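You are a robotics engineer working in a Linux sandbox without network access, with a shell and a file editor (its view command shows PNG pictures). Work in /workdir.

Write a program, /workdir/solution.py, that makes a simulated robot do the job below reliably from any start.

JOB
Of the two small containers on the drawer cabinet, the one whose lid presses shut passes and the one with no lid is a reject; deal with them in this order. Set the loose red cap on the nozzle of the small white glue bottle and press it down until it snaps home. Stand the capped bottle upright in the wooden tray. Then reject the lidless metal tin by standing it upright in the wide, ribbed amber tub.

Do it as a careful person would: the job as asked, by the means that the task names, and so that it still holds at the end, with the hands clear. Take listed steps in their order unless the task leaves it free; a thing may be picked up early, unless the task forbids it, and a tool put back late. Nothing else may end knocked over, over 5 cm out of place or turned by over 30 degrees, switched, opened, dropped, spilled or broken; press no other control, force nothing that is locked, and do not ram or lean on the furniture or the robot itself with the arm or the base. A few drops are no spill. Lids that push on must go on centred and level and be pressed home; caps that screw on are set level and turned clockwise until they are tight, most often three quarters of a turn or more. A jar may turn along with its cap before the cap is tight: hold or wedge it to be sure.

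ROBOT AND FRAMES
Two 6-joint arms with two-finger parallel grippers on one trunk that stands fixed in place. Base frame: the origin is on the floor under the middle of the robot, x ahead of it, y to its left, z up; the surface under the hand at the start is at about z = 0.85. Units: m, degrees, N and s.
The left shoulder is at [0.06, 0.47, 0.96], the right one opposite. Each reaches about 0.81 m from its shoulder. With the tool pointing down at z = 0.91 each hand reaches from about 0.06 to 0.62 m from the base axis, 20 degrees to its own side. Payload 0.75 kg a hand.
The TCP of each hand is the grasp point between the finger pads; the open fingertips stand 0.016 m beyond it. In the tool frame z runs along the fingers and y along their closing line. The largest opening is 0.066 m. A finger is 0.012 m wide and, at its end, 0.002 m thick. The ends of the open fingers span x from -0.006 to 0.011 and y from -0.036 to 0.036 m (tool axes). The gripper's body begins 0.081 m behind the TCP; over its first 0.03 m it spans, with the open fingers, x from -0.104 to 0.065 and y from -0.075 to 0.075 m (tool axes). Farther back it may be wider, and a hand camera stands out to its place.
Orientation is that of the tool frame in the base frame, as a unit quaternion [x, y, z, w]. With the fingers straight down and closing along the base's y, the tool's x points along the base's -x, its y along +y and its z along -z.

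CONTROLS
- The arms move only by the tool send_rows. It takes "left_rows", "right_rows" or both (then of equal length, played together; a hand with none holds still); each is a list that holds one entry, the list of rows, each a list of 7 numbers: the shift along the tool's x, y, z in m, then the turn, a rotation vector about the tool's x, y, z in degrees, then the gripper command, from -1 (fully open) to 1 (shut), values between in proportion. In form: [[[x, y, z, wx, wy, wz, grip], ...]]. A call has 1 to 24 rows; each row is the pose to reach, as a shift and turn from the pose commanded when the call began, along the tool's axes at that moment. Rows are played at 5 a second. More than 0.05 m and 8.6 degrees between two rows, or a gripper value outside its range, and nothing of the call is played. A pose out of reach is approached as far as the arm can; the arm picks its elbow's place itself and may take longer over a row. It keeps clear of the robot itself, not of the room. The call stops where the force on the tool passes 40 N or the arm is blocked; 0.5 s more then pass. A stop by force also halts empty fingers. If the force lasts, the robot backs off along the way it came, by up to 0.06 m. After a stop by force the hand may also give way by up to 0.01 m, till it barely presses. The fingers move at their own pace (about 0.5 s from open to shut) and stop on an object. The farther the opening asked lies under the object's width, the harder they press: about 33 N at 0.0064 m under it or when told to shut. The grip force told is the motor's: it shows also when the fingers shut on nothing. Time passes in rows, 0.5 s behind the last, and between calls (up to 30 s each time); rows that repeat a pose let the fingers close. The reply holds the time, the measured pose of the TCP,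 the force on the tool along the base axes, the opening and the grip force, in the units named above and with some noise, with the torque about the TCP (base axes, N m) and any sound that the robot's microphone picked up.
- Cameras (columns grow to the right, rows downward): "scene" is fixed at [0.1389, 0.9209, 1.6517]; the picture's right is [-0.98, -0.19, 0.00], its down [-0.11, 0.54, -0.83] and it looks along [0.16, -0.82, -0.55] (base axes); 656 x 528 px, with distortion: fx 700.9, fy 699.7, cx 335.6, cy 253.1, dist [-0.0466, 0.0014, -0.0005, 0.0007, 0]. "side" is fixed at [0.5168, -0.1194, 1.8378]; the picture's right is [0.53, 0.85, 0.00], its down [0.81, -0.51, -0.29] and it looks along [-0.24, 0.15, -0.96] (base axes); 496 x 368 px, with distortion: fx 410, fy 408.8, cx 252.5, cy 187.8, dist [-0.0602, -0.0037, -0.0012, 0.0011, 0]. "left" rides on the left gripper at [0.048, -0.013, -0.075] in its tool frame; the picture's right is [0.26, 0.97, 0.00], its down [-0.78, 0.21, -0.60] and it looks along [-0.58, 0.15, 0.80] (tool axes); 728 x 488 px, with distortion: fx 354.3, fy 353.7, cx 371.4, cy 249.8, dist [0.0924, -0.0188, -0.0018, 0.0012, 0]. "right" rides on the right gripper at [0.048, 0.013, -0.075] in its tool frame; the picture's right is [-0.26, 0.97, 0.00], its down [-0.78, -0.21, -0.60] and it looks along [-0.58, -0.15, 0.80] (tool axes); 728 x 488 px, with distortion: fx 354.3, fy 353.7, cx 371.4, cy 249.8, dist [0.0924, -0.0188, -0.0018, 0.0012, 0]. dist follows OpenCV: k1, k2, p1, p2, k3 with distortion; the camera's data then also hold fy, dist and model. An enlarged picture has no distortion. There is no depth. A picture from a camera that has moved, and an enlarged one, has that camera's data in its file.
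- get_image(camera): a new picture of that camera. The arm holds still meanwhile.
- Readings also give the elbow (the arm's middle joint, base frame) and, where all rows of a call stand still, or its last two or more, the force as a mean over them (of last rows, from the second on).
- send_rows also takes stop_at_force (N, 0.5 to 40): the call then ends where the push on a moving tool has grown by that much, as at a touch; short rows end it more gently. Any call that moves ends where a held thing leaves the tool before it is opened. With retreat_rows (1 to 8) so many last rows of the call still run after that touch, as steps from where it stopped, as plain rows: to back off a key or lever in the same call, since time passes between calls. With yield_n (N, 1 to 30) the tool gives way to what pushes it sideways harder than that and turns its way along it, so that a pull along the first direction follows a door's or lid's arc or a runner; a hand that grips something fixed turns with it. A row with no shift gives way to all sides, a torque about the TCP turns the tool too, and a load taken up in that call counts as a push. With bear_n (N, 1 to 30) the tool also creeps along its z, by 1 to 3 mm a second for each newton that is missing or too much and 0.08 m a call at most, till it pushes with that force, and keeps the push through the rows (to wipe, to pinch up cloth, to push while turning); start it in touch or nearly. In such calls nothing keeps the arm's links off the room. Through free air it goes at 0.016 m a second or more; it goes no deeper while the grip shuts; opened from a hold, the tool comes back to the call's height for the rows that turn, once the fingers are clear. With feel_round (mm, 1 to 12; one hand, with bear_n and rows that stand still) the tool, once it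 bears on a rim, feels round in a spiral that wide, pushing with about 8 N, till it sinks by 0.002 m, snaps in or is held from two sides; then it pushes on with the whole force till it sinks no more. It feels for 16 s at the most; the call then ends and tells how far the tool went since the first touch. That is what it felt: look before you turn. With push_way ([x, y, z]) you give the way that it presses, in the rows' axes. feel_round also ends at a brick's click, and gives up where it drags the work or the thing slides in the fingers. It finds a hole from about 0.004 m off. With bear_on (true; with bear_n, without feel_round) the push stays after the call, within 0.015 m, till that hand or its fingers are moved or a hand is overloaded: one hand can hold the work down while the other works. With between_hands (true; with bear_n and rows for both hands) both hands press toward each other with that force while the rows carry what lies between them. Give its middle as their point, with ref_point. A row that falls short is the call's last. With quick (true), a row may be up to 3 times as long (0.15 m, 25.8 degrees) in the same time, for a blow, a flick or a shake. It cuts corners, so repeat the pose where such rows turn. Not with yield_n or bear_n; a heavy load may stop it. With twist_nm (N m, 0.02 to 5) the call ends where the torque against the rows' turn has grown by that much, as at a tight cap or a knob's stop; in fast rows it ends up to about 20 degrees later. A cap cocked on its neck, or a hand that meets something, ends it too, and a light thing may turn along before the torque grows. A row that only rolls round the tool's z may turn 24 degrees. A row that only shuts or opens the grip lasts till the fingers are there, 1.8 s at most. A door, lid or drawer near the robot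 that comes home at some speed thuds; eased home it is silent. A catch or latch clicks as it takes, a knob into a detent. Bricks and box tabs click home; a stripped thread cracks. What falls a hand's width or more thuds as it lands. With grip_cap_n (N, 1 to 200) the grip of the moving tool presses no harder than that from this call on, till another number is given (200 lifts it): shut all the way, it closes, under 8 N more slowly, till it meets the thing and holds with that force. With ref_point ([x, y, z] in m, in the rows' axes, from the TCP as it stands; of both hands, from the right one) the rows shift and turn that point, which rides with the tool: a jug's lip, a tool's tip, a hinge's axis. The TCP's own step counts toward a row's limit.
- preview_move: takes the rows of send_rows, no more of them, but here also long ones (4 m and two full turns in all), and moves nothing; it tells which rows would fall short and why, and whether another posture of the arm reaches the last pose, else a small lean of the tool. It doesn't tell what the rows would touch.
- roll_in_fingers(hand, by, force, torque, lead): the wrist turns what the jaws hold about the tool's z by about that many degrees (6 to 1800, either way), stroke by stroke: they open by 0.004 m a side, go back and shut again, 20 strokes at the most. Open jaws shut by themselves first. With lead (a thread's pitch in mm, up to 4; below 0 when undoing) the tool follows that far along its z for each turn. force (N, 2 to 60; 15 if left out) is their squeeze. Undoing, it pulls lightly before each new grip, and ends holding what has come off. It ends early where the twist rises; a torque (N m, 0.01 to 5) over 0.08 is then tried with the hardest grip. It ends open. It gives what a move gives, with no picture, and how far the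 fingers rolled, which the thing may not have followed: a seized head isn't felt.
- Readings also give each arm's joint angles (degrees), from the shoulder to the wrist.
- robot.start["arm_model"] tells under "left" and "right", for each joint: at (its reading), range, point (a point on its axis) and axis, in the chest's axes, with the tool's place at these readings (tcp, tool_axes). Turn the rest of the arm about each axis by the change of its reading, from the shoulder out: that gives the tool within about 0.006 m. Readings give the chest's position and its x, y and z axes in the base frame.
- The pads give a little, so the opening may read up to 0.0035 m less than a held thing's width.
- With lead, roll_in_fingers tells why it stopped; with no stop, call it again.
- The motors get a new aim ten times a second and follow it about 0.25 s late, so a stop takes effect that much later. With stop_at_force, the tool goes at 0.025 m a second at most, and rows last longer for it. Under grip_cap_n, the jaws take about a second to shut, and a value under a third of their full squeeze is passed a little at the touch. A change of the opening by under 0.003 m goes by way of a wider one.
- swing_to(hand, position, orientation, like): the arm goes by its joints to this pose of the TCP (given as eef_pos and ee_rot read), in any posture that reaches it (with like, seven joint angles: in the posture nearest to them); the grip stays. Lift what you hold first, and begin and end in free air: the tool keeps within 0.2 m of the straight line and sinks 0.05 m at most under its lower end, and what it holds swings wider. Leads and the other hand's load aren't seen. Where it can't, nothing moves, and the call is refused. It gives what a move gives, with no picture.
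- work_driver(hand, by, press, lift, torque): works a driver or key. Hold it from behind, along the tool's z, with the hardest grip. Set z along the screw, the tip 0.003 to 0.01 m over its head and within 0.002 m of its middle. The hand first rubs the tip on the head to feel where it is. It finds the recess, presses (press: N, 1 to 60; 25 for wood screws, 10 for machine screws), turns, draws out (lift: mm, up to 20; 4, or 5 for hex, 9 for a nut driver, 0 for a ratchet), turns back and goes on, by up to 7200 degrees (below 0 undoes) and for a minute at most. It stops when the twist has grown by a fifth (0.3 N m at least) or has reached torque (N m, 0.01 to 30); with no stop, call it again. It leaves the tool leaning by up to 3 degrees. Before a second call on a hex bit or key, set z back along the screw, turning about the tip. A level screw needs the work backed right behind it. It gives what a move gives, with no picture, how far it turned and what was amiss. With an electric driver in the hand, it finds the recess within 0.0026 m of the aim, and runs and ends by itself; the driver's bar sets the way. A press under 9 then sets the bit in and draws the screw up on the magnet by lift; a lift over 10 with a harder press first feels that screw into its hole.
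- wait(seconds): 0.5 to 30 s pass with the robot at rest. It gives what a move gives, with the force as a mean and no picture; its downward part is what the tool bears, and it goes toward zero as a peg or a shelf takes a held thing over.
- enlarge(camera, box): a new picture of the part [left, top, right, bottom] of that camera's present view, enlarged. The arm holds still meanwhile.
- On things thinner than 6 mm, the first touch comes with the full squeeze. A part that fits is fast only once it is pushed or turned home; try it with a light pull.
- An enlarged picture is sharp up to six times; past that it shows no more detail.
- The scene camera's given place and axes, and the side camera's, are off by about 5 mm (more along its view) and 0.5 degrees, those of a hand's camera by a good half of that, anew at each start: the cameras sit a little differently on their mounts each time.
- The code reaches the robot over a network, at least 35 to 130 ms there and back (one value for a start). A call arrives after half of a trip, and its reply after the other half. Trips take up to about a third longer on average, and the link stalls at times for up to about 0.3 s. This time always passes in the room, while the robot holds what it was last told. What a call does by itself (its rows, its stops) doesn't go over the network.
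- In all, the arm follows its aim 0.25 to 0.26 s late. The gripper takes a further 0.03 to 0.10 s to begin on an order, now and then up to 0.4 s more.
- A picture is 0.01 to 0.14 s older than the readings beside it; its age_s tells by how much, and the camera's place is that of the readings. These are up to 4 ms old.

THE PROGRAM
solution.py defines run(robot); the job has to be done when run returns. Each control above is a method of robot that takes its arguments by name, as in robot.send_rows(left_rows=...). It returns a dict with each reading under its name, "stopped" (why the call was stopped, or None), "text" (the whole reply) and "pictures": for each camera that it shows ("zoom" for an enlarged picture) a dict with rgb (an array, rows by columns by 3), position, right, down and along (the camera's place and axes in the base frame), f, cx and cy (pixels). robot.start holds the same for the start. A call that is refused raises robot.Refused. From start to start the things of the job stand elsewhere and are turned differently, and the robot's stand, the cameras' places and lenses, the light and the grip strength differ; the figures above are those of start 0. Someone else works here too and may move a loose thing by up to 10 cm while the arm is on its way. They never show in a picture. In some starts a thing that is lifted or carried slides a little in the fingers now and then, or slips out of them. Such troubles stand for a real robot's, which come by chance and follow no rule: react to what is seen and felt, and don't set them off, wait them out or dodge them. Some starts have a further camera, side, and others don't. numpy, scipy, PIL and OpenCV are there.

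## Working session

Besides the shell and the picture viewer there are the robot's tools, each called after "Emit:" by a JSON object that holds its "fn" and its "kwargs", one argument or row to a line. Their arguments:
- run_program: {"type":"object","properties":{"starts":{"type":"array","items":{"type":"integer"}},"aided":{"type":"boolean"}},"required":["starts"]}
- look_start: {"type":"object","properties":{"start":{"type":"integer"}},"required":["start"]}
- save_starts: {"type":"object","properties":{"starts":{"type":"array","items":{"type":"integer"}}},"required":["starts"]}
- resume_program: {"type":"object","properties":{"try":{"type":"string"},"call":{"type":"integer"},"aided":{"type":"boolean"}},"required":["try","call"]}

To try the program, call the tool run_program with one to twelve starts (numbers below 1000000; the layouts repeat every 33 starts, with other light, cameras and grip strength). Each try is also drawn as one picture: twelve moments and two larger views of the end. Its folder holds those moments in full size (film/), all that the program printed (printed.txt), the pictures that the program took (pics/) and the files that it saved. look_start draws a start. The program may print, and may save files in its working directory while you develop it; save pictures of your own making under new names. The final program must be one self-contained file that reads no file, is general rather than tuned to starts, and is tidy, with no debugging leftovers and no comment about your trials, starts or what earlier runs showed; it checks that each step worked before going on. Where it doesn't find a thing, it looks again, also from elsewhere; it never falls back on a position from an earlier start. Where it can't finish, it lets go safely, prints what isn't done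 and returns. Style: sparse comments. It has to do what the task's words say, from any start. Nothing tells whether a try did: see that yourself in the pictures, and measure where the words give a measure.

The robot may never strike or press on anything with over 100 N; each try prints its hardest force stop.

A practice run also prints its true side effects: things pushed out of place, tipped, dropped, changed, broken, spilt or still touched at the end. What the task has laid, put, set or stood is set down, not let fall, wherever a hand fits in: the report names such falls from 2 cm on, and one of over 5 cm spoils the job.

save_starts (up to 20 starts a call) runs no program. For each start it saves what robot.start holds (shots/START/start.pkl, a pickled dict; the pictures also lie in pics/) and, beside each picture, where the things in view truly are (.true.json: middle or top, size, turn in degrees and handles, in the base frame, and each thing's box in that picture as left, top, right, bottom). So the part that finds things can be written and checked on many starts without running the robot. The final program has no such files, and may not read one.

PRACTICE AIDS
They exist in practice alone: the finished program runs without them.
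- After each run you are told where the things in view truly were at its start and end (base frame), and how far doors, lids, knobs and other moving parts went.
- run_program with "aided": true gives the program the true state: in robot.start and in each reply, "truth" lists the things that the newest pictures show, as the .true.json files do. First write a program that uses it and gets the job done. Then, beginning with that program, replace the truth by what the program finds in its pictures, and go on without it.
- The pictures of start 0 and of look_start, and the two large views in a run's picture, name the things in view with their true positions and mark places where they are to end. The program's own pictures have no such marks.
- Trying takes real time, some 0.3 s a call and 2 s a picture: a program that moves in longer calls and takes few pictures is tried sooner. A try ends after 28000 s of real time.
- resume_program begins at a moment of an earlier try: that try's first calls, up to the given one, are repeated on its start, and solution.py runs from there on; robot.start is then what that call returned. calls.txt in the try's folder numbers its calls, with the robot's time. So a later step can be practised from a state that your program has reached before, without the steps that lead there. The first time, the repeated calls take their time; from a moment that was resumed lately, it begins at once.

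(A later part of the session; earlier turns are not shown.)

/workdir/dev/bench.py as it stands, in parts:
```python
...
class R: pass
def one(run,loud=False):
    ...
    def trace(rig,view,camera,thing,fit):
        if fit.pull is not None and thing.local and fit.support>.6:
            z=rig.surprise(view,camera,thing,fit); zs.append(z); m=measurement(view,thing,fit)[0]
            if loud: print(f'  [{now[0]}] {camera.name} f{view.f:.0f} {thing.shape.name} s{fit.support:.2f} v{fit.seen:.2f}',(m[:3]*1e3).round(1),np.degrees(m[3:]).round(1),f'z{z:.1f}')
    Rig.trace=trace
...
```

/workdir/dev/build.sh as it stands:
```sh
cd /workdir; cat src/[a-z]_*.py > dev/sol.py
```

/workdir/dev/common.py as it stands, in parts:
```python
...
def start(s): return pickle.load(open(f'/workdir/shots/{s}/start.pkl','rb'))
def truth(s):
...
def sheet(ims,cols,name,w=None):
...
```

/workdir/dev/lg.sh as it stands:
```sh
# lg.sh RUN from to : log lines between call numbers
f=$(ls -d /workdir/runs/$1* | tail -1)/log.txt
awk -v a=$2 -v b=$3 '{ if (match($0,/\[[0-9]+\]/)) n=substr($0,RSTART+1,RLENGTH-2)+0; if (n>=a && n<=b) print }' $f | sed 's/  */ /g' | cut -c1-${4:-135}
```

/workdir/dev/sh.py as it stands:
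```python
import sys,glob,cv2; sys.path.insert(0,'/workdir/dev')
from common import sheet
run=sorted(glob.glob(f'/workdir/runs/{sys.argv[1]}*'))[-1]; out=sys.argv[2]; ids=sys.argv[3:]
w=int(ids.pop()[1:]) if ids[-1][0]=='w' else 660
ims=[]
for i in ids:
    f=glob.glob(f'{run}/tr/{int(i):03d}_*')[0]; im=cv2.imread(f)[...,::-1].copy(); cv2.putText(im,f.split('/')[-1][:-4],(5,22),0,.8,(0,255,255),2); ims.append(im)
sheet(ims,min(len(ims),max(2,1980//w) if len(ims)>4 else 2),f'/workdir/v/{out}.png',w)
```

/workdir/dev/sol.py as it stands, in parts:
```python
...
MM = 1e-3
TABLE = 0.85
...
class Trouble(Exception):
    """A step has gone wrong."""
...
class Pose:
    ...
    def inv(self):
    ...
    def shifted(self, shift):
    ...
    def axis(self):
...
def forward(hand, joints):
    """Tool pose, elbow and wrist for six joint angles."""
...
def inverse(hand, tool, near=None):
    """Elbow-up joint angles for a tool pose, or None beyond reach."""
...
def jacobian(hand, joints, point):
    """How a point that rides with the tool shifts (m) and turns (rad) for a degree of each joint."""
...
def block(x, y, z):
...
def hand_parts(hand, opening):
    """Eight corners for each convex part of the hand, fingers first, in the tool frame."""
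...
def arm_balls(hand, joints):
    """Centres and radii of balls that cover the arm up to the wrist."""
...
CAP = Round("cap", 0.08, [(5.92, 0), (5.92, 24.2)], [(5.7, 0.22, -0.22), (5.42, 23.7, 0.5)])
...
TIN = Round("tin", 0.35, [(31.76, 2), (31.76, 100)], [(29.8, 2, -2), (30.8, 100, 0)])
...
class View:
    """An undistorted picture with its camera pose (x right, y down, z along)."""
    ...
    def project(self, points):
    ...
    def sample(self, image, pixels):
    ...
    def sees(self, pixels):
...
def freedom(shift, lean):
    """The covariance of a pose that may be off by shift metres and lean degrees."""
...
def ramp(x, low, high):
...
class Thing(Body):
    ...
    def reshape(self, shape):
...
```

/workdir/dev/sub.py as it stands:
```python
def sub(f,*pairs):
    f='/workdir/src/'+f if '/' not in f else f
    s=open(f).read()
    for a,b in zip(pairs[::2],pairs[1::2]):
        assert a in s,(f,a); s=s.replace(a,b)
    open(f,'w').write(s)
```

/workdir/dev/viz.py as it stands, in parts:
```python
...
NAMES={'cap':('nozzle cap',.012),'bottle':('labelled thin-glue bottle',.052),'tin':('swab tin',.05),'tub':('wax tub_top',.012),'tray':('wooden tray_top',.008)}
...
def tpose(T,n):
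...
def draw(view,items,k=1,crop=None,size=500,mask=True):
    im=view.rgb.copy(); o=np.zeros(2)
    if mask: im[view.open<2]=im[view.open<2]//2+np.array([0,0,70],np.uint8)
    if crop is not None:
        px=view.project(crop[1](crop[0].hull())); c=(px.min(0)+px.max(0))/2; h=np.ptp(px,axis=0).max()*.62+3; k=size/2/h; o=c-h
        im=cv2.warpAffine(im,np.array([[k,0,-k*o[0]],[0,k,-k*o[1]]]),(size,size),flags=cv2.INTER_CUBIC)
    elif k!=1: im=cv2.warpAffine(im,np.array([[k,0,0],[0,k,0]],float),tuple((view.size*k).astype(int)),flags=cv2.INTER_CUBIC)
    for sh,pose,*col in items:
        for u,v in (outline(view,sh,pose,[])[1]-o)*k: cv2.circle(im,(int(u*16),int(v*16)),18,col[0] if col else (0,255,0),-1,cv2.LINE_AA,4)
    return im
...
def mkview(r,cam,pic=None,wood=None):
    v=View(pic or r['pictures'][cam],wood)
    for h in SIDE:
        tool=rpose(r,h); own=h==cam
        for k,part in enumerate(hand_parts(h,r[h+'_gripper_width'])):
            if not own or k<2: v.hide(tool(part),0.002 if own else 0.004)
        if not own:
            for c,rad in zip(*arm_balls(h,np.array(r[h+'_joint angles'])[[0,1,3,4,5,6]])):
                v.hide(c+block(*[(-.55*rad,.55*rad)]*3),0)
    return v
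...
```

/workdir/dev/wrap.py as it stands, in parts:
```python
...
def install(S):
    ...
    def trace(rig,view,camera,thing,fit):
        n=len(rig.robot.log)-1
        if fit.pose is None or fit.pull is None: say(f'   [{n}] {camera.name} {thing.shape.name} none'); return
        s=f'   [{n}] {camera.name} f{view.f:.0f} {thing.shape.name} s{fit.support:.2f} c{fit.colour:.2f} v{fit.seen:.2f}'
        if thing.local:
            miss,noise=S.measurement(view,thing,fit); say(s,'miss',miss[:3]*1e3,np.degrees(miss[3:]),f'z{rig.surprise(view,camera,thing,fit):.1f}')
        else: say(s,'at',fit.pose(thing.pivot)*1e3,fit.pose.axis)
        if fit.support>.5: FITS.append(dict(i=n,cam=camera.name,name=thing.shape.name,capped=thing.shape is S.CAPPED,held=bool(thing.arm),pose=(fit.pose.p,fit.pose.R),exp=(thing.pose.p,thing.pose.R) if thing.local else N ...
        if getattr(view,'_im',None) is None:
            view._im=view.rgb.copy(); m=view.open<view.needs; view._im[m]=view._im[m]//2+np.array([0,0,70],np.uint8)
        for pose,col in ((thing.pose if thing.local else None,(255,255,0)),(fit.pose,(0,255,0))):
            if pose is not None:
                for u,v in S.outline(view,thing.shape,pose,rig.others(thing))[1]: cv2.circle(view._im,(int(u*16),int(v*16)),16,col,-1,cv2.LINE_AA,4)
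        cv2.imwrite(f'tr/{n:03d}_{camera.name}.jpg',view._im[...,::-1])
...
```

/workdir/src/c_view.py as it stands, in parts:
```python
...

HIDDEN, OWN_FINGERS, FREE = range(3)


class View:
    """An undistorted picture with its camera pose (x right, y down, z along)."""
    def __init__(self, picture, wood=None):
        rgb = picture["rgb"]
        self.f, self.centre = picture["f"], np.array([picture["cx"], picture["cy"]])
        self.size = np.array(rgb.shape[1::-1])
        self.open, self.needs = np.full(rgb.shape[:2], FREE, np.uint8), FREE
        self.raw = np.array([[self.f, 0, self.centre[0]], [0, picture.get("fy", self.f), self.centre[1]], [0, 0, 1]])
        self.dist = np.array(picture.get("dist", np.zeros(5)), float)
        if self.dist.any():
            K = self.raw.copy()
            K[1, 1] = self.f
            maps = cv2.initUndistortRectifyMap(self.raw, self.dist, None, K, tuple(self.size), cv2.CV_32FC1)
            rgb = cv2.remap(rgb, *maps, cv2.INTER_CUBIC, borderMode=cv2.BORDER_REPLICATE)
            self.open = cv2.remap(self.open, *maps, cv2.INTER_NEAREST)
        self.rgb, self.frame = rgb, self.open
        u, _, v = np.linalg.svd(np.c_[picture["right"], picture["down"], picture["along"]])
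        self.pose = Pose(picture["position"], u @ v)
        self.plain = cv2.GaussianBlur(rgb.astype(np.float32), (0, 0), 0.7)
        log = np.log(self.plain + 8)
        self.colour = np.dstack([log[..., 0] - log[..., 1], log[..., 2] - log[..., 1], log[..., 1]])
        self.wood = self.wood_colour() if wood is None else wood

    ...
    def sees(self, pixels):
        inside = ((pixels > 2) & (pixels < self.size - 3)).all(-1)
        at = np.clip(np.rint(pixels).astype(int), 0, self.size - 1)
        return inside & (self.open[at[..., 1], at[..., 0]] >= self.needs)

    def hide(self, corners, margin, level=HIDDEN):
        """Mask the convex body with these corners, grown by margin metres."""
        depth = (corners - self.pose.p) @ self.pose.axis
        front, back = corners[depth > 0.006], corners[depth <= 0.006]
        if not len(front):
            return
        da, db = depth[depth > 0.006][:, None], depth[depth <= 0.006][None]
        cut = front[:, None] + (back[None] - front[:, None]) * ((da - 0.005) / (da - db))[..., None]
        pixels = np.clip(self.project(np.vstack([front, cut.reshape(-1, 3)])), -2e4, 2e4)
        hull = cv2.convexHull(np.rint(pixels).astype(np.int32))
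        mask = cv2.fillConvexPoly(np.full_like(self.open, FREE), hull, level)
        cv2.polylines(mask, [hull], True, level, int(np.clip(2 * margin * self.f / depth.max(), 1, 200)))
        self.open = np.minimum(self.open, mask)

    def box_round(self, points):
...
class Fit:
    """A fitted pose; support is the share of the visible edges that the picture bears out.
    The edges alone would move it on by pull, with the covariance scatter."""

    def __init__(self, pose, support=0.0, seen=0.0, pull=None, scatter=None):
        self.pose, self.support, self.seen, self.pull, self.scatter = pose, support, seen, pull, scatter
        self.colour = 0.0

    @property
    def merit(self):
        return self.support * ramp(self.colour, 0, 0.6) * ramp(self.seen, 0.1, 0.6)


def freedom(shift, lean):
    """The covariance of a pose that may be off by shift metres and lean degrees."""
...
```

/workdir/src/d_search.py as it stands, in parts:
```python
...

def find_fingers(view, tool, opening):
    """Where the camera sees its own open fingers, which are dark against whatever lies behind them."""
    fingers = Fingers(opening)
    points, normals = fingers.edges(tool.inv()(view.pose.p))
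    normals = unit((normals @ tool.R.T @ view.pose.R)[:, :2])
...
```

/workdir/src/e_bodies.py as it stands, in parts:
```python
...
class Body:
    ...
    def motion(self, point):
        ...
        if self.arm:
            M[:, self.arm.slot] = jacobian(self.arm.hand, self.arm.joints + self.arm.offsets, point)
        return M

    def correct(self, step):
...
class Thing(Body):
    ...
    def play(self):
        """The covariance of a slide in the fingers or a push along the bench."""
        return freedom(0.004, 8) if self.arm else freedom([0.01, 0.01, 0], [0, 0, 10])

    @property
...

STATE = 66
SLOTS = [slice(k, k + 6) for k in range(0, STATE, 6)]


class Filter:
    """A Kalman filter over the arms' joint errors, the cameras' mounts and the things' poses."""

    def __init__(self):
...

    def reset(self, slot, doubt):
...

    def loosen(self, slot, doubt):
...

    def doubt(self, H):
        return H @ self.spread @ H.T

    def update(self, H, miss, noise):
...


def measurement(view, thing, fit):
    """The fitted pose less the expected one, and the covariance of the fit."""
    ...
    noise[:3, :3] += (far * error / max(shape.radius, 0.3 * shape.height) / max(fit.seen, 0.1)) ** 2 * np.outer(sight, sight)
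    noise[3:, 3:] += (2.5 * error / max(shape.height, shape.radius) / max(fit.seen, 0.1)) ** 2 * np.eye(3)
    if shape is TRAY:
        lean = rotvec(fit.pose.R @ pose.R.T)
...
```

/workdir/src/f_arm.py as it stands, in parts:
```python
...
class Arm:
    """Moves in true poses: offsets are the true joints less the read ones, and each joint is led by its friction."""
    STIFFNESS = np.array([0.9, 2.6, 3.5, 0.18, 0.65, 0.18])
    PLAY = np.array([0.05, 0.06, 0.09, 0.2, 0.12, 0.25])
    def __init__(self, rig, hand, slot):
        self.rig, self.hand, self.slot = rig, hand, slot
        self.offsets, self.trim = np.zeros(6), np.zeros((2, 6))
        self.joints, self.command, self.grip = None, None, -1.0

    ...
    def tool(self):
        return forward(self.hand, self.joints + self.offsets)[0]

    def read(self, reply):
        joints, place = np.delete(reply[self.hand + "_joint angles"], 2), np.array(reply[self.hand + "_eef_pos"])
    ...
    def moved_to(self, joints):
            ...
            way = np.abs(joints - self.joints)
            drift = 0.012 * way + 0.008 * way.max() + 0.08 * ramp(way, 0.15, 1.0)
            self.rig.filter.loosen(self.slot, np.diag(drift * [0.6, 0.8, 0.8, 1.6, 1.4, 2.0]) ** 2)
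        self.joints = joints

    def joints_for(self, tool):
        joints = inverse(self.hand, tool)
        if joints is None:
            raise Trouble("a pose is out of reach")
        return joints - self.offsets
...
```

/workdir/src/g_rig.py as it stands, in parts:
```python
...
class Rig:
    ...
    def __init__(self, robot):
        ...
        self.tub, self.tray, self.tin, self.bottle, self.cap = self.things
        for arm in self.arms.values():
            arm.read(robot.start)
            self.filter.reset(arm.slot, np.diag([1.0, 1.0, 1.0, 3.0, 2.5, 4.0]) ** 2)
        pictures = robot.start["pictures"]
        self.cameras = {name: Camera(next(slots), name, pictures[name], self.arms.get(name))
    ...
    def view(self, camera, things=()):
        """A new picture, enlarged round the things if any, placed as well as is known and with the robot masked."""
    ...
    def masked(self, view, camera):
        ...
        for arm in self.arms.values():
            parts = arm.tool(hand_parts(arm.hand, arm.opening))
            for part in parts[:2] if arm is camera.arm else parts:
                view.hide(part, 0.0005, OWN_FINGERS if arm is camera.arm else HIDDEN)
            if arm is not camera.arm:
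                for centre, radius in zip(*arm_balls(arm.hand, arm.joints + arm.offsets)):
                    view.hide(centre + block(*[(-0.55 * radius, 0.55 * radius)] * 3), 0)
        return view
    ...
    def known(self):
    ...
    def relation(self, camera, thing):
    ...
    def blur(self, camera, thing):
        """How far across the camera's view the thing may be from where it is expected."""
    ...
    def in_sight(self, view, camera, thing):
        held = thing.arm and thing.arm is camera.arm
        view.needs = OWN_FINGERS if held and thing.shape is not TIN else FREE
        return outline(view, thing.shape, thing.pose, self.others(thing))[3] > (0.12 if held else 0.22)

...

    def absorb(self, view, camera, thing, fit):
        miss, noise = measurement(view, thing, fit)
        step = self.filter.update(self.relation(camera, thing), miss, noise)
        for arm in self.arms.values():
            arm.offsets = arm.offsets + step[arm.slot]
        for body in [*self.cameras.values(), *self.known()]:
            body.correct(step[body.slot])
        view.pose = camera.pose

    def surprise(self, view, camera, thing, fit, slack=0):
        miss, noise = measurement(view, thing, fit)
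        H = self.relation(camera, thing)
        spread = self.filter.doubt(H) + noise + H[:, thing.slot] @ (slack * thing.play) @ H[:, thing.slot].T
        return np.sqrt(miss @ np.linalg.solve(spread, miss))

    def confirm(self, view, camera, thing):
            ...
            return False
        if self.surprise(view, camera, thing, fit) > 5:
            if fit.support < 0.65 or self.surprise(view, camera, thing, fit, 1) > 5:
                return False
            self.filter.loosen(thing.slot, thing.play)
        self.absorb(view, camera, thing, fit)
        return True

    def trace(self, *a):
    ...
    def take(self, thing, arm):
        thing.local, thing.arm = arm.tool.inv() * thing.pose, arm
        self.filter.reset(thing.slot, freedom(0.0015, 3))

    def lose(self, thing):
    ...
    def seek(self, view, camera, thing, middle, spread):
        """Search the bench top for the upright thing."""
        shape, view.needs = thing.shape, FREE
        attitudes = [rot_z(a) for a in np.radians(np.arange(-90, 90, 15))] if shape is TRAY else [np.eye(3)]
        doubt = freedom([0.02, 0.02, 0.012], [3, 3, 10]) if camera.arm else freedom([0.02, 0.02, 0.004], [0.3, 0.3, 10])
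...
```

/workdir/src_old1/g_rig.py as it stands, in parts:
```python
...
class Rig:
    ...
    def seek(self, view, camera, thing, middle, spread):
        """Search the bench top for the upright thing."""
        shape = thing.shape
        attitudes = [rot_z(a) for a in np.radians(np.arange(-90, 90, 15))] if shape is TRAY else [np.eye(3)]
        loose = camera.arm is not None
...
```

```bash
cd /workdir/dev && cp -r ../src ../src_old2 && python - <<'EOF'
from sub import sub
sub('e_bodies.py',
'''            M[:, self.arm.slot] = jacobian(self.arm.hand, self.arm.joints + self.arm.offsets, point)
        return M
''','''            M += self.arm.motion(point)
        return M
''',
'''STATE = 66
SLOTS = [slice(k, k + 6) for k in range(0, STATE, 6)]
''','''STATE = 72
SLOTS = [slice(0, 9), slice(9, 18)] + [slice(k, k + 6) for k in range(18, STATE, 6)]
''',
'''over the arms' joint errors,''','''over the arms' errors,''',
'''    def doubt(self, H):
''','''    def redefine(self, slot, H):
        """Let the slot's state be this function of the old state."""
        T = np.eye(STATE)
        T[slot] = H
        self.spread = self.doubt(T)

    def doubt(self, H):
''',
'''        return freedom(0.004, 8) if self.arm else freedom([0.01, 0.01, 0], [0, 0, 10])
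''','''        return freedom(0.004, 8) if self.arm else freedom([0.005, 0.005, 0], [0, 0, 5])
''',
'''    noise[3:, 3:] += (2.5 * error / max(shape.height, shape.radius) / max(fit.seen, 0.1)) ** 2 * np.eye(3)
''','''    slant = error / max(shape.height, shape.radius)
    noise[3:, 3:] += (2.5 * slant / max(fit.seen, 0.1)) ** 2 * (np.eye(3) - np.outer(sight, sight))
    noise[3:, 3:] += (1.5 * slant) ** 2 / max(fit.seen, 0.1) * np.outer(sight, sight)
''')
sub('f_arm.py',
'''    """Moves in true poses: offsets are the true joints less the read ones, and each joint is led by its friction."""
''','''    """Moves in true poses: the read joints plus offsets, then shifted. Each joint is led by its friction."""
    ERROR = np.diag([1.0, 0.7, 0.8, 3.0, 2.0, 4.0, 0.004, 0.004, 0.004]) ** 2
''',
'''        self.offsets, self.trim = np.zeros(6), np.zeros((2, 6))
''','''        self.offsets, self.shift, self.trim = np.zeros(6), np.zeros(3), np.zeros((2, 6))
''',
'''        return forward(self.hand, self.joints + self.offsets)[0]

''','''        return forward(self.hand, self.joints + self.offsets)[0].shifted(self.shift)

    def motion(self, point):
        M = np.zeros((6, STATE))
        M[:, self.slot] = np.c_[jacobian(self.hand, self.joints + self.offsets, point - self.shift), np.eye(6, 3)]
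        return M

    def correct(self, step):
        self.offsets, self.shift = self.offsets + step[:6], self.shift + step[6:]

''',
'''            drift = 0.012 * way + 0.008 * way.max() + 0.08 * ramp(way, 0.15, 1.0)
            self.rig.filter.loosen(self.slot, np.diag(drift * [0.6, 0.8, 0.8, 1.6, 1.4, 2.0]) ** 2)
''','''            turning = (0.008 * way + 0.004 * way.max() + 0.08 * ramp(way, 0.15, 1.0)) * [0.6, 0.8, 0.8, 1.6, 1.4, 2.0]
            shifting = np.full(3, (0.04 * way.max() + 0.3 * ramp(way.max(), 0.15, 3.0)) * MM)
            self.rig.filter.loosen(self.slot, np.diag(np.r_[turning, shifting]) ** 2)
''',
'''        joints = inverse(self.hand, tool)
        if joints is None:
            raise Trouble("a pose''','''        joints = inverse(self.hand, tool.shifted(-self.shift))
        if joints is None:
            raise Trouble("a pose''')
sub('g_rig.py',
'''np.diag([1.0, 1.0, 1.0, 3.0, 2.5, 4.0]) ** 2)''','''Arm.ERROR)''',
'''        for arm in self.arms.values():
            arm.offsets = arm.offsets + step[arm.slot]
        for body in [*self.cameras.values(), *self.known()]:
''','''        for body in [*self.arms.values(), *self.cameras.values(), *self.known()]:
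''',
'''    def surprise(self, view, camera, thing, fit, slack=0):
        miss, noise = measurement(view, thing, fit)
        H = self.relation(camera, thing)
        spread = self.filter.doubt(H) + noise + H[:, thing.slot] @ (slack * thing.play) @ H[:, thing.slot].T
        return np.sqrt(miss @ np.linalg.solve(spread, miss))
''','''    def slack(self, camera, thing):
        """The covariance of what may have slipped unnoticed between the camera and the thing."""
        slack = Filter()
        slack.loosen(thing.slot, thing.play)
        for arm in {camera.arm, thing.arm} - {None} if camera.arm is not thing.arm else ():
            slack.loosen(arm.slot, Arm.ERROR / 2)
        return slack.spread

    def surprise(self, view, camera, thing, fit, slack=0):
        miss, noise = measurement(view, thing, fit)
        H = self.relation(camera, thing)
        spread = H @ (self.filter.spread + slack * self.slack(camera, thing)) @ H.T + noise
        return np.sqrt(miss @ np.linalg.solve(spread, miss))
''',
'''        if self.surprise(view, camera, thing, fit) > 5:
            if fit.support < 0.65 or self.surprise(view, camera, thing, fit, 1) > 5:
                return False
            self.filter.loosen(thing.slot, thing.play)
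        self.absorb(view, camera, thing, fit)
        return True
''','''        if fit.support < 0.62:
            return self.surprise(view, camera, thing, fit) < 5
        for slack in (0.002, 0.02, 0.1, 0.3, 1, 3):
            if self.surprise(view, camera, thing, fit, slack) < (2.5 if slack < 3 else 4):
                self.filter.spread += slack * self.slack(camera, thing)
                self.absorb(view, camera, thing, fit)
                return True
        return False
''',
'''        thing.local, thing.arm = arm.tool.inv() * thing.pose, arm
        self.filter.reset(thing.slot, freedom(0.0015, 3))
''','''        """From now on the thing rides with the arm."""
        relative = np.kron(np.eye(2), arm.tool.R.T) @ (thing.motion(thing.middle) - arm.motion(thing.middle))
        self.filter.redefine(thing.slot, relative)
        self.filter.loosen(thing.slot, freedom(0.001, [2, 1, 2]))
        thing.local, thing.arm = arm.tool.inv() * thing.pose, arm
''')
sub('/workdir/dev/bench.py',"if fit.pull is not None and thing.local and fit.support>.6:","if fit.pull is not None and thing.local and fit.support>.62:")
EOF
sh build.sh; export OMP_NUM_THREADS=1; time python bench.py $(cat RUNS)
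```

```text
012_start15 seat tilt 0.7/1 [-0.8 -0.5 -0.5] pick dz [2.9, 4.6]
012_start2 seat tilt 1.0/2 [ 0.5 -0.8  0.1] | seat tilt 0.5/1 [-0.  -0.6 -0.3] pick dz [2.2, 2.7]
012_start3 seat tilt 2.5/0 [ 0.6  0.2 -1.3] pick dz [2.4, 2.0]
013_start1 seat tilt 1.0/1 [-0.4 -1.   0.1] pick dz [5.5, 7.0, 5.6]
013_start4 seat tilt 1.2/2 [ 0.5 -1.3 -1.1] pick dz [2.5, 6.1]
013_start5 seat tilt 1.2/0 [-1.   0.  -0.9] pick dz [4.1, 1.9]
013_start6  pick dz [5.7]
013_start7 seat tilt 1.3/3 [ 0.3  0.8 -0.8] pick dz [7.6, 7.2, 4.7]
013_start8 seat tilt 2.0/3 [ 0.9 -0.1 -0.6] | seat tilt 1.5/3 [ 1.2  1.2 -1. ] pick dz [3.3, 4.8]
cam z rms 0.85 lean p50/90/max [0.3 0.8 1.3] z p50/90/99 [0.8 1.9 4.8] 869
real	3m43.402s
user	6m50.530s
sys	0m4.042s
```

```bash
cd /workdir/dev && export OMP_NUM_THREADS=1; (timeout 60 python -u bench.py -v 013_start7 | grep -E "cap|bottle" | head -30 > /tmp/a.txt) & (timeout 60 python -u bench.py -v 012_start3 | grep -E " cap" | head -17 > /tmp/b.txt); wait; cat /tmp/a.txt /tmp/b.txt | sed 's/  */ /g'; ls ../runs/013_start7/tr | head -24 | tr '\n' ' '
```

```text
 [0] side f458 bottle s0.71 v1.00 [ 22. 4.2 -65.3] [ 1.5 -0.4 0.1] z1.3
 [0] side f458 cap s1.00 v1.00 [ 6.7 3.2 -25.8] [ 2.3 -3.1 -0. ] z0.6
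 [0] left f354 cap s1.00 v0.47 [ 5.1 -1.9 -7.8] [-0.1 -1.9 -0. ] z0.4
 [6] right f354 bottle s0.87 v0.78 [0.7 1.7 0.9] [ -0.1 0.1 -12.1] z0.8
 [6] right f354 cap s1.00 v1.00 [ 3.9 2.7 -10.9] [-0.9 1.5 -0. ] z1.4
 [7] right f2380 cap s0.97 v1.00 [ 0.6 0.6 -1.6] [ 0.7 -0.7 0.8] z1.4
 [9] right f354 bottle s0.86 v0.38 [-1.1 0.3 1.4] [ -0.1 -0.2 -18.1] z0.5
 [9] right f354 cap s1.00 v1.00 [ 3.6 2.6 -7.5] [-1.9 2.4 2.5] z2.2
 [10] right f2155 cap s0.94 v1.00 [-0.1 0.1 -0.2] [ 0.9 -1. 0. ] z1.9
 [13] right f1476 cap s0.93 v1.00 [ 1.5 1.3 -2.2] [ -1. 1.3 -20.6] z2.0
 [16] right f1286 cap s0.78 v1.00 [ 3.8 2.3 -3.1] [-2.7 2.8 7.4] z3.8
 [19] right f1248 cap s0.83 v1.00 [-0.6 0.6 -0.2] [-2. 6.3 12.7] z3.2
 [22] right f354 bottle s0.90 v0.46 [-1.2 -0.1 0.9] [ 0.2 -1. 0. ] z0.9
 [22] right f354 cap s0.87 v1.00 [-1.7 -0.8 1.5] [ 0.5 -4.2 -11.1] z2.0
 [24] left f354 bottle s0.82 v1.00 [-2.2 1.8 0.4] [0.4 0.1 6.7] z0.6
 [24] left f354 cap s0.81 v0.56 [ 7.3 -12.2 0.6] [-2. -7.2 -0.1] z1.9
 [25] right f1469 cap s0.82 v1.00 [-1.1 -0.4 1.1] [ 2.2 -1.9 -25.6] z1.8
 [26] scene f4545 cap s1.00 v0.37 [ 14.6 24.7 -29.5] [-0.3 -3.2 -0.1] z1.5
 [26] scene f4545 bottle s0.75 v0.90 [-3.8 -6.9 8.1] [ 0.6 -0. -0.9] z1.3
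 [27] left f746 cap s0.64 v0.64 [-1.1 3.3 1.7] [-10.3 -2.1 0.1] z3.2
 [27] left f746 bottle s0.85 v1.00 [-1.2 1.4 -0. ] [-0. -0. 5.7] z0.7
 [28] right f937 bottle s0.90 v0.44 [-0.1 -0.4 1.9] [ 0.2 -0.9 -0. ] z1.1
 [33] right f1469 cap s0.82 v1.00 [-0.7 -0.3 0.4] [ 2.7 -0.4 -22.4] z1.3
 [34] scene f4591 cap s0.98 v0.32 [ 10.9 19.7 -24.9] [ 2. -3.5 0. ] z1.0
 [34] scene f4591 bottle s0.75 v0.86 [-2.5 -4.7 6.1] [-0.1 0.3 -4. ] z0.8
 [35] left f870 cap s0.97 v0.43 [ 6. -7.8 -1.9] [-0.4 -2.6 0.1] z1.4
 [35] left f870 bottle s0.85 v1.00 [-0.3 0.7 0.4] [-0.1 -0.1 3.1] z0.4
 [36] right f817 bottle s0.85 v0.56 [-2.1 -1.2 2.7] [-0.2 0. 0. ] z1.8
 [40] right f1469 cap s0.85 v1.00 [-0.4 -0.2 0.5] [ 1.4 -0.3 -18.4] z0.9
 [41] scene f4591 cap s0.97 v0.26 [ 5.8 10.9 -13.6] [ 3.9 -2.9 0.1] z0.6
 [0] left f354 cap s1.00 v1.00 [ 2.3 -3.6 -20.5] [2.3 0.9 0.1] z1.1
 [0] right f354 cap s1.00 v1.00 [ 8.4 11. -25.8] [-2. 0.5 -0.3] z1.3
 [5] right f354 cap s0.94 v1.00 [ 1.7 4.1 -11.2] [-1.2 0.6 -1.6] z1.3
 [6] right f2370 cap s0.97 v1.00 [ 0.7 1.5 -3.5] [ 0.7 -0.4 -3. ] z1.5
 [8] right f354 cap s1.00 v1.00 [ 1.9 2.9 -5.5] [-1.3 0.6 -4.5] z1.5
 [9] right f2166 cap s1.00 v1.00 [ 1.1 2.1 -3.6] [ -0.9 0.2 -23.6] z2.2
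 [12] right f1524 cap s1.00 v1.00 [ 0.9 1.2 -1.6] [ -1. 0.3 -19.1] z1.5
 [16] right f1300 cap s1.00 v1.00 [ 0.3 0.2 -0.1] [ -1. 0.3 -19.1] z0.9
 [19] right f1272 cap s0.89 v1.00 [0.2 0.3 0.7] [ 0.4 -0. -13.9] z0.7
 [21] right f354 cap s0.87 v1.00 [ 0.6 0.4 -0.8] [ -0.8 0.7 -10.7] z0.7
 [23] left f354 cap s0.72 v0.63 [ 4.1 -6.3 -0.8] [-2.6 -3.7 -0.1] z1.3
 [24] right f1502 cap s0.87 v1.00 [ 0.6 0.6 -0.7] [ -1.3 0.3 -30.4] z1.3
 [25] scene f3803 cap s0.83 v0.42 [ 1.2 -24.8 -28.8] [ 1.4 -0.1 0.3] z1.1
 [26] left f757 cap s0.75 v0.62 [ 3.1 -1.7 -0. ] [-8.1 -1. -0.2] z3.3
 [33] right f1502 cap s0.90 v1.00 [ 0.7 0.6 -0.8] [ 2.6 -1.6 -29.9] z1.8
 [34] scene f4020 cap s0.79 v0.34 [ 1.6 -34.7 -39.7] [ 2.8 -1.4 0.1] z1.3
 [35] left f888 cap s0.74 v0.60 [ 1.4 -1. -0.2] [-6.7 -3. 0. ] z1.7
002_left.jpg 002_scene.jpg 002_side.jpg 006_right.jpg 007_right.jpg 009_right.jpg 010_right.jpg 013_right.jpg 016_right.jpg 019_right.jpg 022_right.jpg 024_left.jpg 025_right.jpg 026_scene.jpg 027_left.jpg 028_right.jpg 033_right.jpg 034_scene.jpg 035_left.jpg 036_right.jpg 040_right.jpg 041_scene.jpg 042_left.jpg 043_right.jpg 
```

```bash
cd /workdir/dev && python sh.py 013_start7 a 13 16 19 25 27 35 w640
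```

```text
(no output)
```

View /workdir/v/a.png

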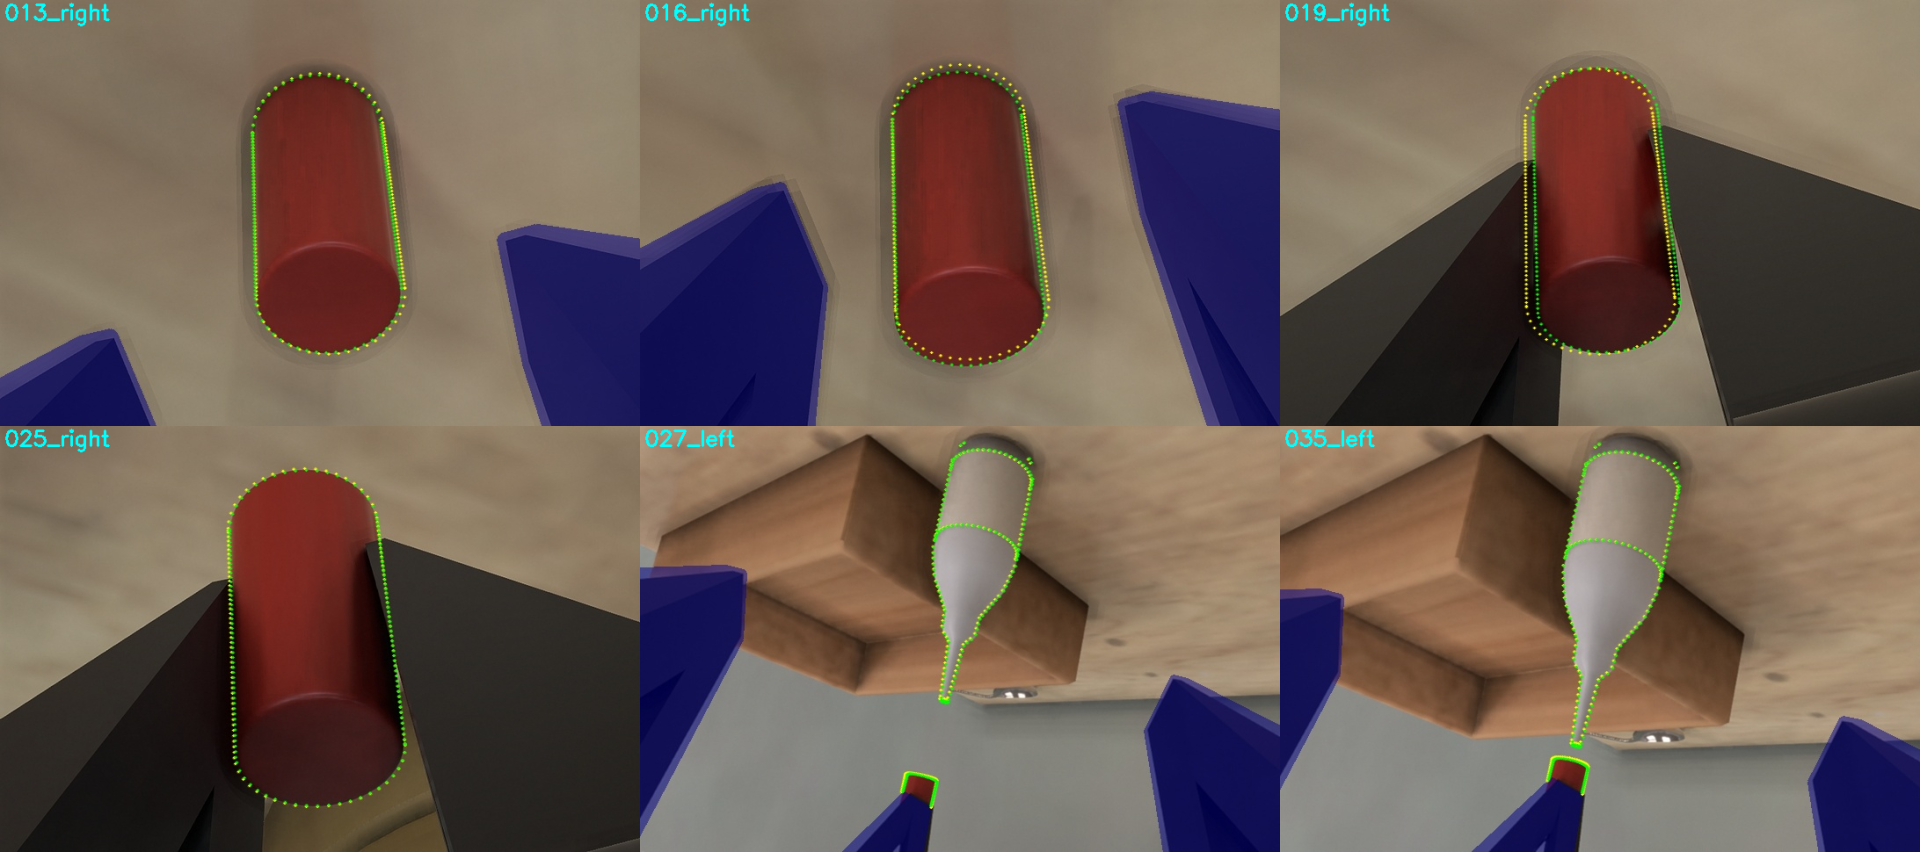

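```bash
cd /workdir/dev && python - <<'EOF'
from sub import sub
sub('g_rig.py',
'''            parts = arm.tool(hand_parts(arm.hand, arm.opening))
            for part in parts[:2] if arm is camera.arm else parts:
                view.hide(part, 0.0005, OWN_FINGERS if arm is camera.arm else HIDDEN)
            if arm is not camera.arm:
                for centre, radius in zip(*arm_balls(arm.hand, arm.joints + arm.offsets)):
''','''            parts = arm.tool(hand_parts(arm.hand, arm.opening))
            for part in parts[:2] if arm is camera.arm else parts:
                view.hide(part, 0.0005 + min(1.5 * self.blur(camera, arm), 0.003))
            if arm is not camera.arm:
                for centre, radius in zip(*arm_balls(arm.hand, arm.joints + arm.offsets)):
''',
'''        held = thing.arm and thing.arm is camera.arm
        view.needs = OWN_FINGERS if held and thing.shape is not TIN else FREE
        return''','''        held = thing.arm and thing.arm is camera.arm
        return''',
'''    def absorb(self, view, camera, thing, fit):
        miss, noise = measurement(view, thing, fit)
        step = self.filter.update(self.relation(camera, thing), miss, noise)
        for body in [*self.arms.values(), *self.cameras.values(), *self.known()]:
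            body.correct(step[body.slot])
        view.pose = camera.pose
''','''    def learn(self, H, miss, noise):
        step = self.filter.update(H, miss, noise)
        for body in [*self.arms.values(), *self.cameras.values(), *self.known()]:
            body.correct(step[body.slot])

    def absorb(self, view, camera, thing, fit):
        self.learn(self.relation(camera, thing), *measurement(view, thing, fit))
        self.masked(view, camera)
''',
'''        self.filter.loosen(thing.slot, freedom(0.001, [2, 1, 2]))
        thing.local, thing.arm = arm.tool.inv() * thing.pose, arm
''','''        self.filter.loosen(thing.slot, freedom([0.0007, 0.002, 0.0007], [3, 0.7, 3]))
        thing.local, thing.arm = arm.tool.inv() * thing.pose, arm
        if thing.shape is CAP:
            H = np.zeros((2, STATE))
            H[0, thing.slot][1], H[1, thing.slot][3:] = 1, np.cross(thing.local.axis, [0, 1, 0])
            self.learn(H, -np.array([thing.local(thing.pivot)[1], thing.local.axis[1]]), np.diag([0.0004, 0.008]) ** 2)
''',
'''        shape, view.needs = thing.shape, FREE
''','''        shape = thing.shape
''')
sub('f_arm.py','''    def motion(self, point):
''','''    @property
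    def middle(self):
        return self.tool.p

    def motion(self, point):
''')
sub('c_view.py','''HIDDEN, OWN_FINGERS, FREE = range(3)


''','',
'''        self.open, self.needs = np.full(rgb.shape[:2], FREE, np.uint8), FREE
''','''        self.open = np.ones(rgb.shape[:2], np.uint8)
''',
'''(self.open[at[..., 1], at[..., 0]] >= self.needs)''','''(self.open[at[..., 1], at[..., 0]] > 0)''',
'''    def hide(self, corners, margin, level=HIDDEN):''','''    def hide(self, corners, margin):''',
'''        mask = cv2.fillConvexPoly(np.full_like(self.open, FREE), hull, level)
        cv2.polylines(mask, [hull], True, level, int(np.clip(2 * margin * self.f / depth.max(), 1, 200)))
        self.open = np.minimum(self.open, mask)
''','''        self.open = cv2.fillConvexPoly(self.open.copy(), hull, 0)
        cv2.polylines(self.open, [hull], True, 0, int(np.clip(2 * margin * self.f / depth.max(), 1, 200)))
''')
sub('e_bodies.py','''    slant = error / max(shape.height, shape.radius)
''','''    slant = error / max(shape.height, shape.radius) * (2.5 if shape is CAP else 1)
''')
sub('/workdir/dev/wrap.py',"m=view.open<view.needs","m=view.open<1",",needs=view.needs","")
sub('/workdir/dev/viz.py',"im[view.open<2]=im[view.open<2]","im[view.open<1]=im[view.open<1]")
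sub('/workdir/dev/bench.py',"            if loud: print(","            if loud and len(sys.argv)>3 and now[0]==int(sys.argv[3]): cv2.imwrite('/workdir/v/a.png',draw(view,[(thing.shape,thing.pose,(255,255,0)),(thing.shape,fit.pose)])[...,::-1])\n            if loud: print(")
EOF
sh build.sh; export OMP_NUM_THREADS=1; (timeout 50 python -u bench.py -v 013_start7 25 | grep -E "cap" | head -18 > /tmp/a.txt) & (timeout 50 python -u bench.py -v 012_start3 | grep -E " cap" | head -17 > /tmp/b.txt); wait; tail -n 11 /tmp/a.txt /tmp/b.txt | sed 's/  */ /g'; time python bench.py $(cat RUNS)
```

```text
==> /tmp/a.txt <==
 [13] right f1476 cap s0.92 v1.00 [ 1.5 1.3 -2.4] [ -0.8 1.1 -20.2] z1.6
 [16] right f1286 cap s0.83 v1.00 [ 2.6 1.6 -2.1] [-2.6 5.7 6.1] z3.4
 [19] right f1248 cap s0.97 v0.26 [-1.3 -1.6 2.3] [ 1.9 -1.8 1. ] z0.9
 [22] right f354 cap s1.00 v0.29 [ 0. -0.2 0. ] [-0.6 1.6 0.7] z0.4
 [24] left f354 cap s0.98 v0.34 [ 9.5 -12.8 -1.2] [-3.7 -4. -0.4] z0.9
 [25] right f1469 cap s1.00 v0.27 [-1.3 -0.6 1.3] [ 0.7 -1.3 1.8] z0.4
 [27] left f746 cap s1.00 v0.36 [ 7.7 -8.2 -0.8] [-1.4 -1.3 -0.2] z0.8
 [33] right f1469 cap s1.00 v0.27 [-0.7 -0.4 0.8] [ 0.8 -0.7 1.5] z0.3
 [35] left f870 cap s1.00 v0.33 [ 6.5 -7.6 -1.9] [-1.7 -1.3 -0. ] z0.7
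 [40] right f1469 cap s1.00 v0.26 [-0.3 -0.1 0.3] [ 0.5 -0.8 1.7] z0.2
 [42] left f1071 cap s1.00 v0.22 [ 7. -7.6 -3.2] [-2.4 0.3 0.3] z0.7

==> /tmp/b.txt <==
 [12] right f1524 cap s1.00 v1.00 [ 0.8 1.2 -1.3] [ -1.1 0.4 -19.2] z1.3
 [16] right f1300 cap s1.00 v1.00 [0.2 0.2 0.1] [ -1.1 0.3 -18.9] z0.8
 [19] right f1272 cap s1.00 v0.27 [ 1. 1.4 -0.5] [-2.4 1.9 -0.5] z1.1
 [21] right f354 cap s0.97 v0.27 [ 2. 1.3 -2.2] [-2.6 4.5 -0.3] z0.5
 [23] left f354 cap s1.00 v0.24 [ 13.1 -10.5 1.2] [-1.8 -4.3 -0.1] z1.0
 [24] right f1502 cap s1.00 v0.27 [ 1.5 1.2 -1.7] [-2.3 3.7 -0.9] z0.6
 [25] scene f3803 cap s0.91 v0.31 [ 1.7 -29.9 -37.2] [2.4 0.8 0. ] z1.5
 [26] left f757 cap s1.00 v0.38 [ 5.3 -4.6 -1.7] [-1.6 -1.8 -0.2] z1.2
 [33] right f1502 cap s1.00 v0.27 [ 1.6 1.2 -1.8] [-1.9 2.9 -0.7] z0.6
 [34] scene f4020 cap s0.79 v0.23 [ 2.3 -35.5 -42.5] [2.7 0.9 0. ] z0.7
 [35] left f888 cap s1.00 v0.31 [ 3.6 -3.7 -1.2] [-1.9 -2.3 -0.2] z0.5
012_start15 seat tilt 1.3/1 [-0.7 -0.8 -0.5] pick dz [3.3, 4.5]
012_start2 seat tilt 1.4/2 [ 0.7 -0.7 -0.2] | seat tilt 0.6/1 [-0.  -0.7 -0.4] pick dz [2.2, 2.9]
012_start3 seat tilt 0.2/0 [ 0.5 -0.1 -1.3] pick dz [6.1, 3.6]
013_start1 seat tilt 1.0/1 [-0.4 -1.   0.2] pick dz [7.9, 6.9, 5.8]
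013_start4 seat tilt 1.1/2 [ 0.8 -1.8 -1.8] pick dz [2.5, 6.0]
013_start5 seat tilt 0.5/0 [-0.9  0.  -0.9] pick dz [3.9, 1.5]
013_start6  pick dz [5.8]
013_start7 seat tilt 2.4/3 [ 0.4  0.5 -0.9] pick dz [9.6, 7.0, 4.7]
013_start8 seat tilt 3.5/3 [ 0.8 -0.4 -0.4] | seat tilt 3.5/3 [ 1.1  0.9 -1. ] pick dz [2.5, 4.6]
cam z rms 0.9 lean p50/90/max [0.2 0.7 1.8] z p50/90/99 [0.7 1.7 4.7] 837
real	3m32.930s
user	6m45.492s
sys	0m3.685s
```

View /workdir/v/a.png

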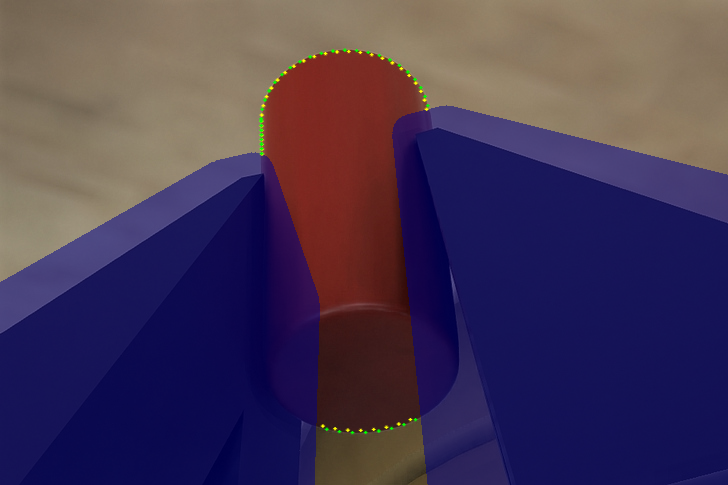

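```bash
cd /workdir/dev && for r in 013_start1 013_start8; do echo $r; python tk.py $r tin | sed 's/tin //g'; grep -E "Trouble|grip|>>" ../runs/$r/log.txt | sed 's/  */ /g' | tail -n +6 | tr '\n' ';'; echo; done; sh lg.sh 013_start1 104 110 110 | grep tin;  sh lg.sh 013_start1 119 124 110| grep tin; sh lg.sh 013_start8 108 114 110 | grep tin
```

```text
013_start1
0  413 187 900 t0 |98  342 116 900 t0 |141  342 120 901 t2 |142  342 122 917 t1 |144  343 123 1027 t1 |145  622 129 1035 t6 |146  623 128 1041 t7 |147  623 128 1039 t7 |150  622 129 1037 t6 |152  627 126 922 t0 |154  629 125 912 t1 |155  630 124 912 t0 |
[55] >> release bottle t=33;[57] >> pick bottle t=34;[74] grip 0.0105 32.8;[76] >> set_down bottle t=40;[88] >> release bottle t=44;[91] >> pick tin t=53;[102] >> locate tin t=56;[109] Trouble: the tin is not where it was;[109] >> recover t=62;[109] >> locate tin t=62;[118] >> pick tin t=81;[123] Trouble: the tin is not where it was;[123] >> recover t=85;[123] >> locate tin t=85;[128] >> pick tin t=103;[141] grip 0.0051 32.9;[143] >> set_down tin t=107;[154] >> release tin t=110;
013_start8
0  313 83 900 t0 |111  341 14 900 t0 |131  341 17 901 t2 |132  342 17 918 t2 |134  343 17 1054 t2 |135  509 48 1052 t16 |136  512 47 1045 t15 |139  512 48 1045 t15 |140  513 47 1036 t15 |142  515 46 925 t10 |144  517 46 915 t8 |145  522 47 912 t0 |
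[53] >> recover t=33;[56] >> cap_bottle t=33;[87] >> set_down bottle t=45;[99] >> release bottle t=50;[102] >> pick tin t=67;[114] Trouble: the tin is not where it was;[114] >> recover t=72;[115] >> locate tin t=72;[118] >> pick tin t=91;[131] grip 0.0045 32.7;[133] >> set_down tin t=96;[144] >> release tin t=101;
 [104] side f465 tin s0.27 c0.44 v1.00 at [271.8 131.9 900.1] [ 0. -0. 1.]
 [105] left f354 tin s0.39 c0.24 v0.66 at [535.1 66.7 899.4] [-0. 0. 1.]
 [106] right tin none
[106] << locate tin False tub[-3.1 0.2 0.5] tray[-4.1 3.4 0.1] bottle[-6.5 2.2 1. ]
 [107] left f377 tin s0.12 c0.23 v0.38 miss [22.7 66.3 -6.6] [0.3 0.3 0. ] z3.4
 [108] scene f3190 tin s0.06 c0.31 v0.50 miss [-4.4 4.7 -5.4] [ 0.5 -1. -0. ] z0.5
 [109] side f2079 tin s0.08 c0.31 v0.96 miss [-0.2 33.4 9.4] [ 0.5 1.7 -0. ] z2.0
[109] Trouble: the tin is not where it was
[109] >> locate tin t=62
 [110] scene f701 tin s0.30 c0.25 v1.00 at [279. 314.3 900.4] [ 0. -0. 1.]
 [110] scene f701 tin s0.51 c0.42 v1.00 at [256.8 288. 899.5] [-0. 0. 1.]
 [121] scene f4423 tin s0.17 c0.50 v0.70 miss [ 35.7 -16. 17.7] [0.3 1.2 0. ] z5.1
 [122] side f2883 tin s0.11 c0.49 v0.91 miss [ 32.2 -7.3 -11.9] [-2.2 1.7 0. ] z4.8
 [123] right f867 tin s0.13 c0.66 v0.67 miss [-43. 12.9 -43.7] [ 1.3 -0.8 0. ] z3.2
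[123] Trouble: the tin is not where it was
[123] >> locate tin t=85
 [124] scene f701 tin s0.39 c0.36 v0.93 at [278.2 135. 900. ] [ 0. -0. 1.]
 [124] scene f701 tin s0.52 c0.42 v1.00 at [258.4 291.8 899.6] [-0. 0. 1.]
 [108] left f354 tin s0.91 c0.96 v0.56 miss [ 0.8 0.2 -1.9] [0.4 0.4 0. ] z1.0
 [109] left f548 tin s0.90 c0.93 v0.55 miss [ 0.4 -0.4 -1.3] [0.5 0.2 0. ] z0.7
 [112] left f451 tin s0.05 c0.01 v0.59 miss [-0.7 2.1 0.3] [-0.6 0.9 -0. ] z0.7
 [113] scene f4051 tin s0.12 c0.60 v0.84 miss [-19.2 2.4 13.7] [-0.3 0.2 0. ] z12.5
 [114] side f3085 tin s0.23 c-0.03 v0.28 miss [ 4.4 2.1 10.7] [-2.9 -0.2 0. ] z0.7
[114] Trouble: the tin is not where it was
```

```bash
cd /workdir/dev && cat > t_bench.py <<'EOF'
from viz import *; import sys
ims=[]
for s in map(int,sys.argv[1:]):
    r=start(s); v=View(r['pictures']['scene']); T=truth(s)
    xs,ys=np.arange(0.1,1.1,.005),np.arange(-.8,.7,.005)
    P=block(xs,ys,(TABLE,)).reshape(len(xs),len(ys),3); px=v.project(P)
    im=(v.sample(v.rgb,px)*v.sees(px)[...,None]).copy()
    poly=find_bench(v,np.array([tpose(T,n).p for n in NAMES]))
    cv2.polylines(im,[np.rint((poly[:,::-1]-[ys[0],xs[0]])/.005).astype(np.int32)],True,(0,255,0),1)
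    cv2.putText(im,str(s),(3,15),0,.5,(255,255,0)); ims.append(im); print(s,poly.min(0),poly.max(0),end='; ')
sheet(ims,6,'/workdir/v/a.png')
EOF
python - <<'EOF'
from sub import sub
sub('d_search.py','''def find_fingers(''','''def find_bench(view, places):
    """The outline of the wooden top on which these places lie."""
    xs, ys = np.arange(0.1, 1.1, 0.005), np.arange(-0.8, 0.7, 0.005)
    grid = block(xs, ys, (TABLE,)).reshape(len(xs), len(ys), 3)
    pixels = view.project(grid)
    off = (view.sample(view.colour, pixels) - view.wood) / [0.06, 0.08, 0.45]
    wood = np.uint8((np.linalg.norm(off, axis=2) < 1) & view.sees(pixels))
    count, labels = cv2.connectedComponents(cv2.morphologyEx(wood, cv2.MORPH_OPEN, np.ones((4, 4))))
    among = np.linalg.norm(grid - places.mean(0), axis=2) < 0.2
    top = labels == 1 + np.bincount(labels[among], minlength=count + 1)[1:].argmax()
    return cv2.convexHull(np.float32(np.vstack([grid[top], places])[:, :2]))[:, 0]


def find_fingers(''')
EOF
sh build.sh; python t_bench.py $(seq 0 22)
```

```text
0 [ 0.27 -0.33] [0.79 0.26]; 1 [ 0.28 -0.32] [0.79 0.27]; 2 [ 0.28 -0.38] [0.79 0.22]; 3 [ 0.28 -0.32] [0.8  0.27]; 4 [ 0.28 -0.29] [0.55 0.18]; 5 [ 0.28 -0.38] [0.51 0.22]; 6 [ 0.41 -0.12] [0.64 0.28]; 7 [ 0.28 -0.38] [0.8  0.69]; 8 [ 0.28 -0.4 ] [0.79 0.22]; 9 [ 0.26 -0.38] [0.78 0.23]; 10 [ 0.34 -0.42] [0.58 0.17]; 11 [ 0.29 -0.44] [0.81 0.17]; 12 [ 0.29 -0.38] [0.81 0.22]; 13 [ 0.28 -0.38] [0.8  0.22]; 14 [ 0.32 -0.33] [0.83 0.28]; 15 [ 0.28 -0.36] [0.79 0.22]; 16 [ 0.33 -0.33] [0.85 0.29]; 17 [ 0.29 -0.39] [0.8  0.22]; 18 [ 0.28 -0.41] [0.8  0.18]; 19 [ 0.28 -0.33] [0.81 0.28]; 20 [ 0.29 -0.24] [0.57 0.22]; 21 [ 0.28 -0.39] [0.48 0.19]; 22 [ 0.28 -0.46] [0.79 0.12]; 
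```

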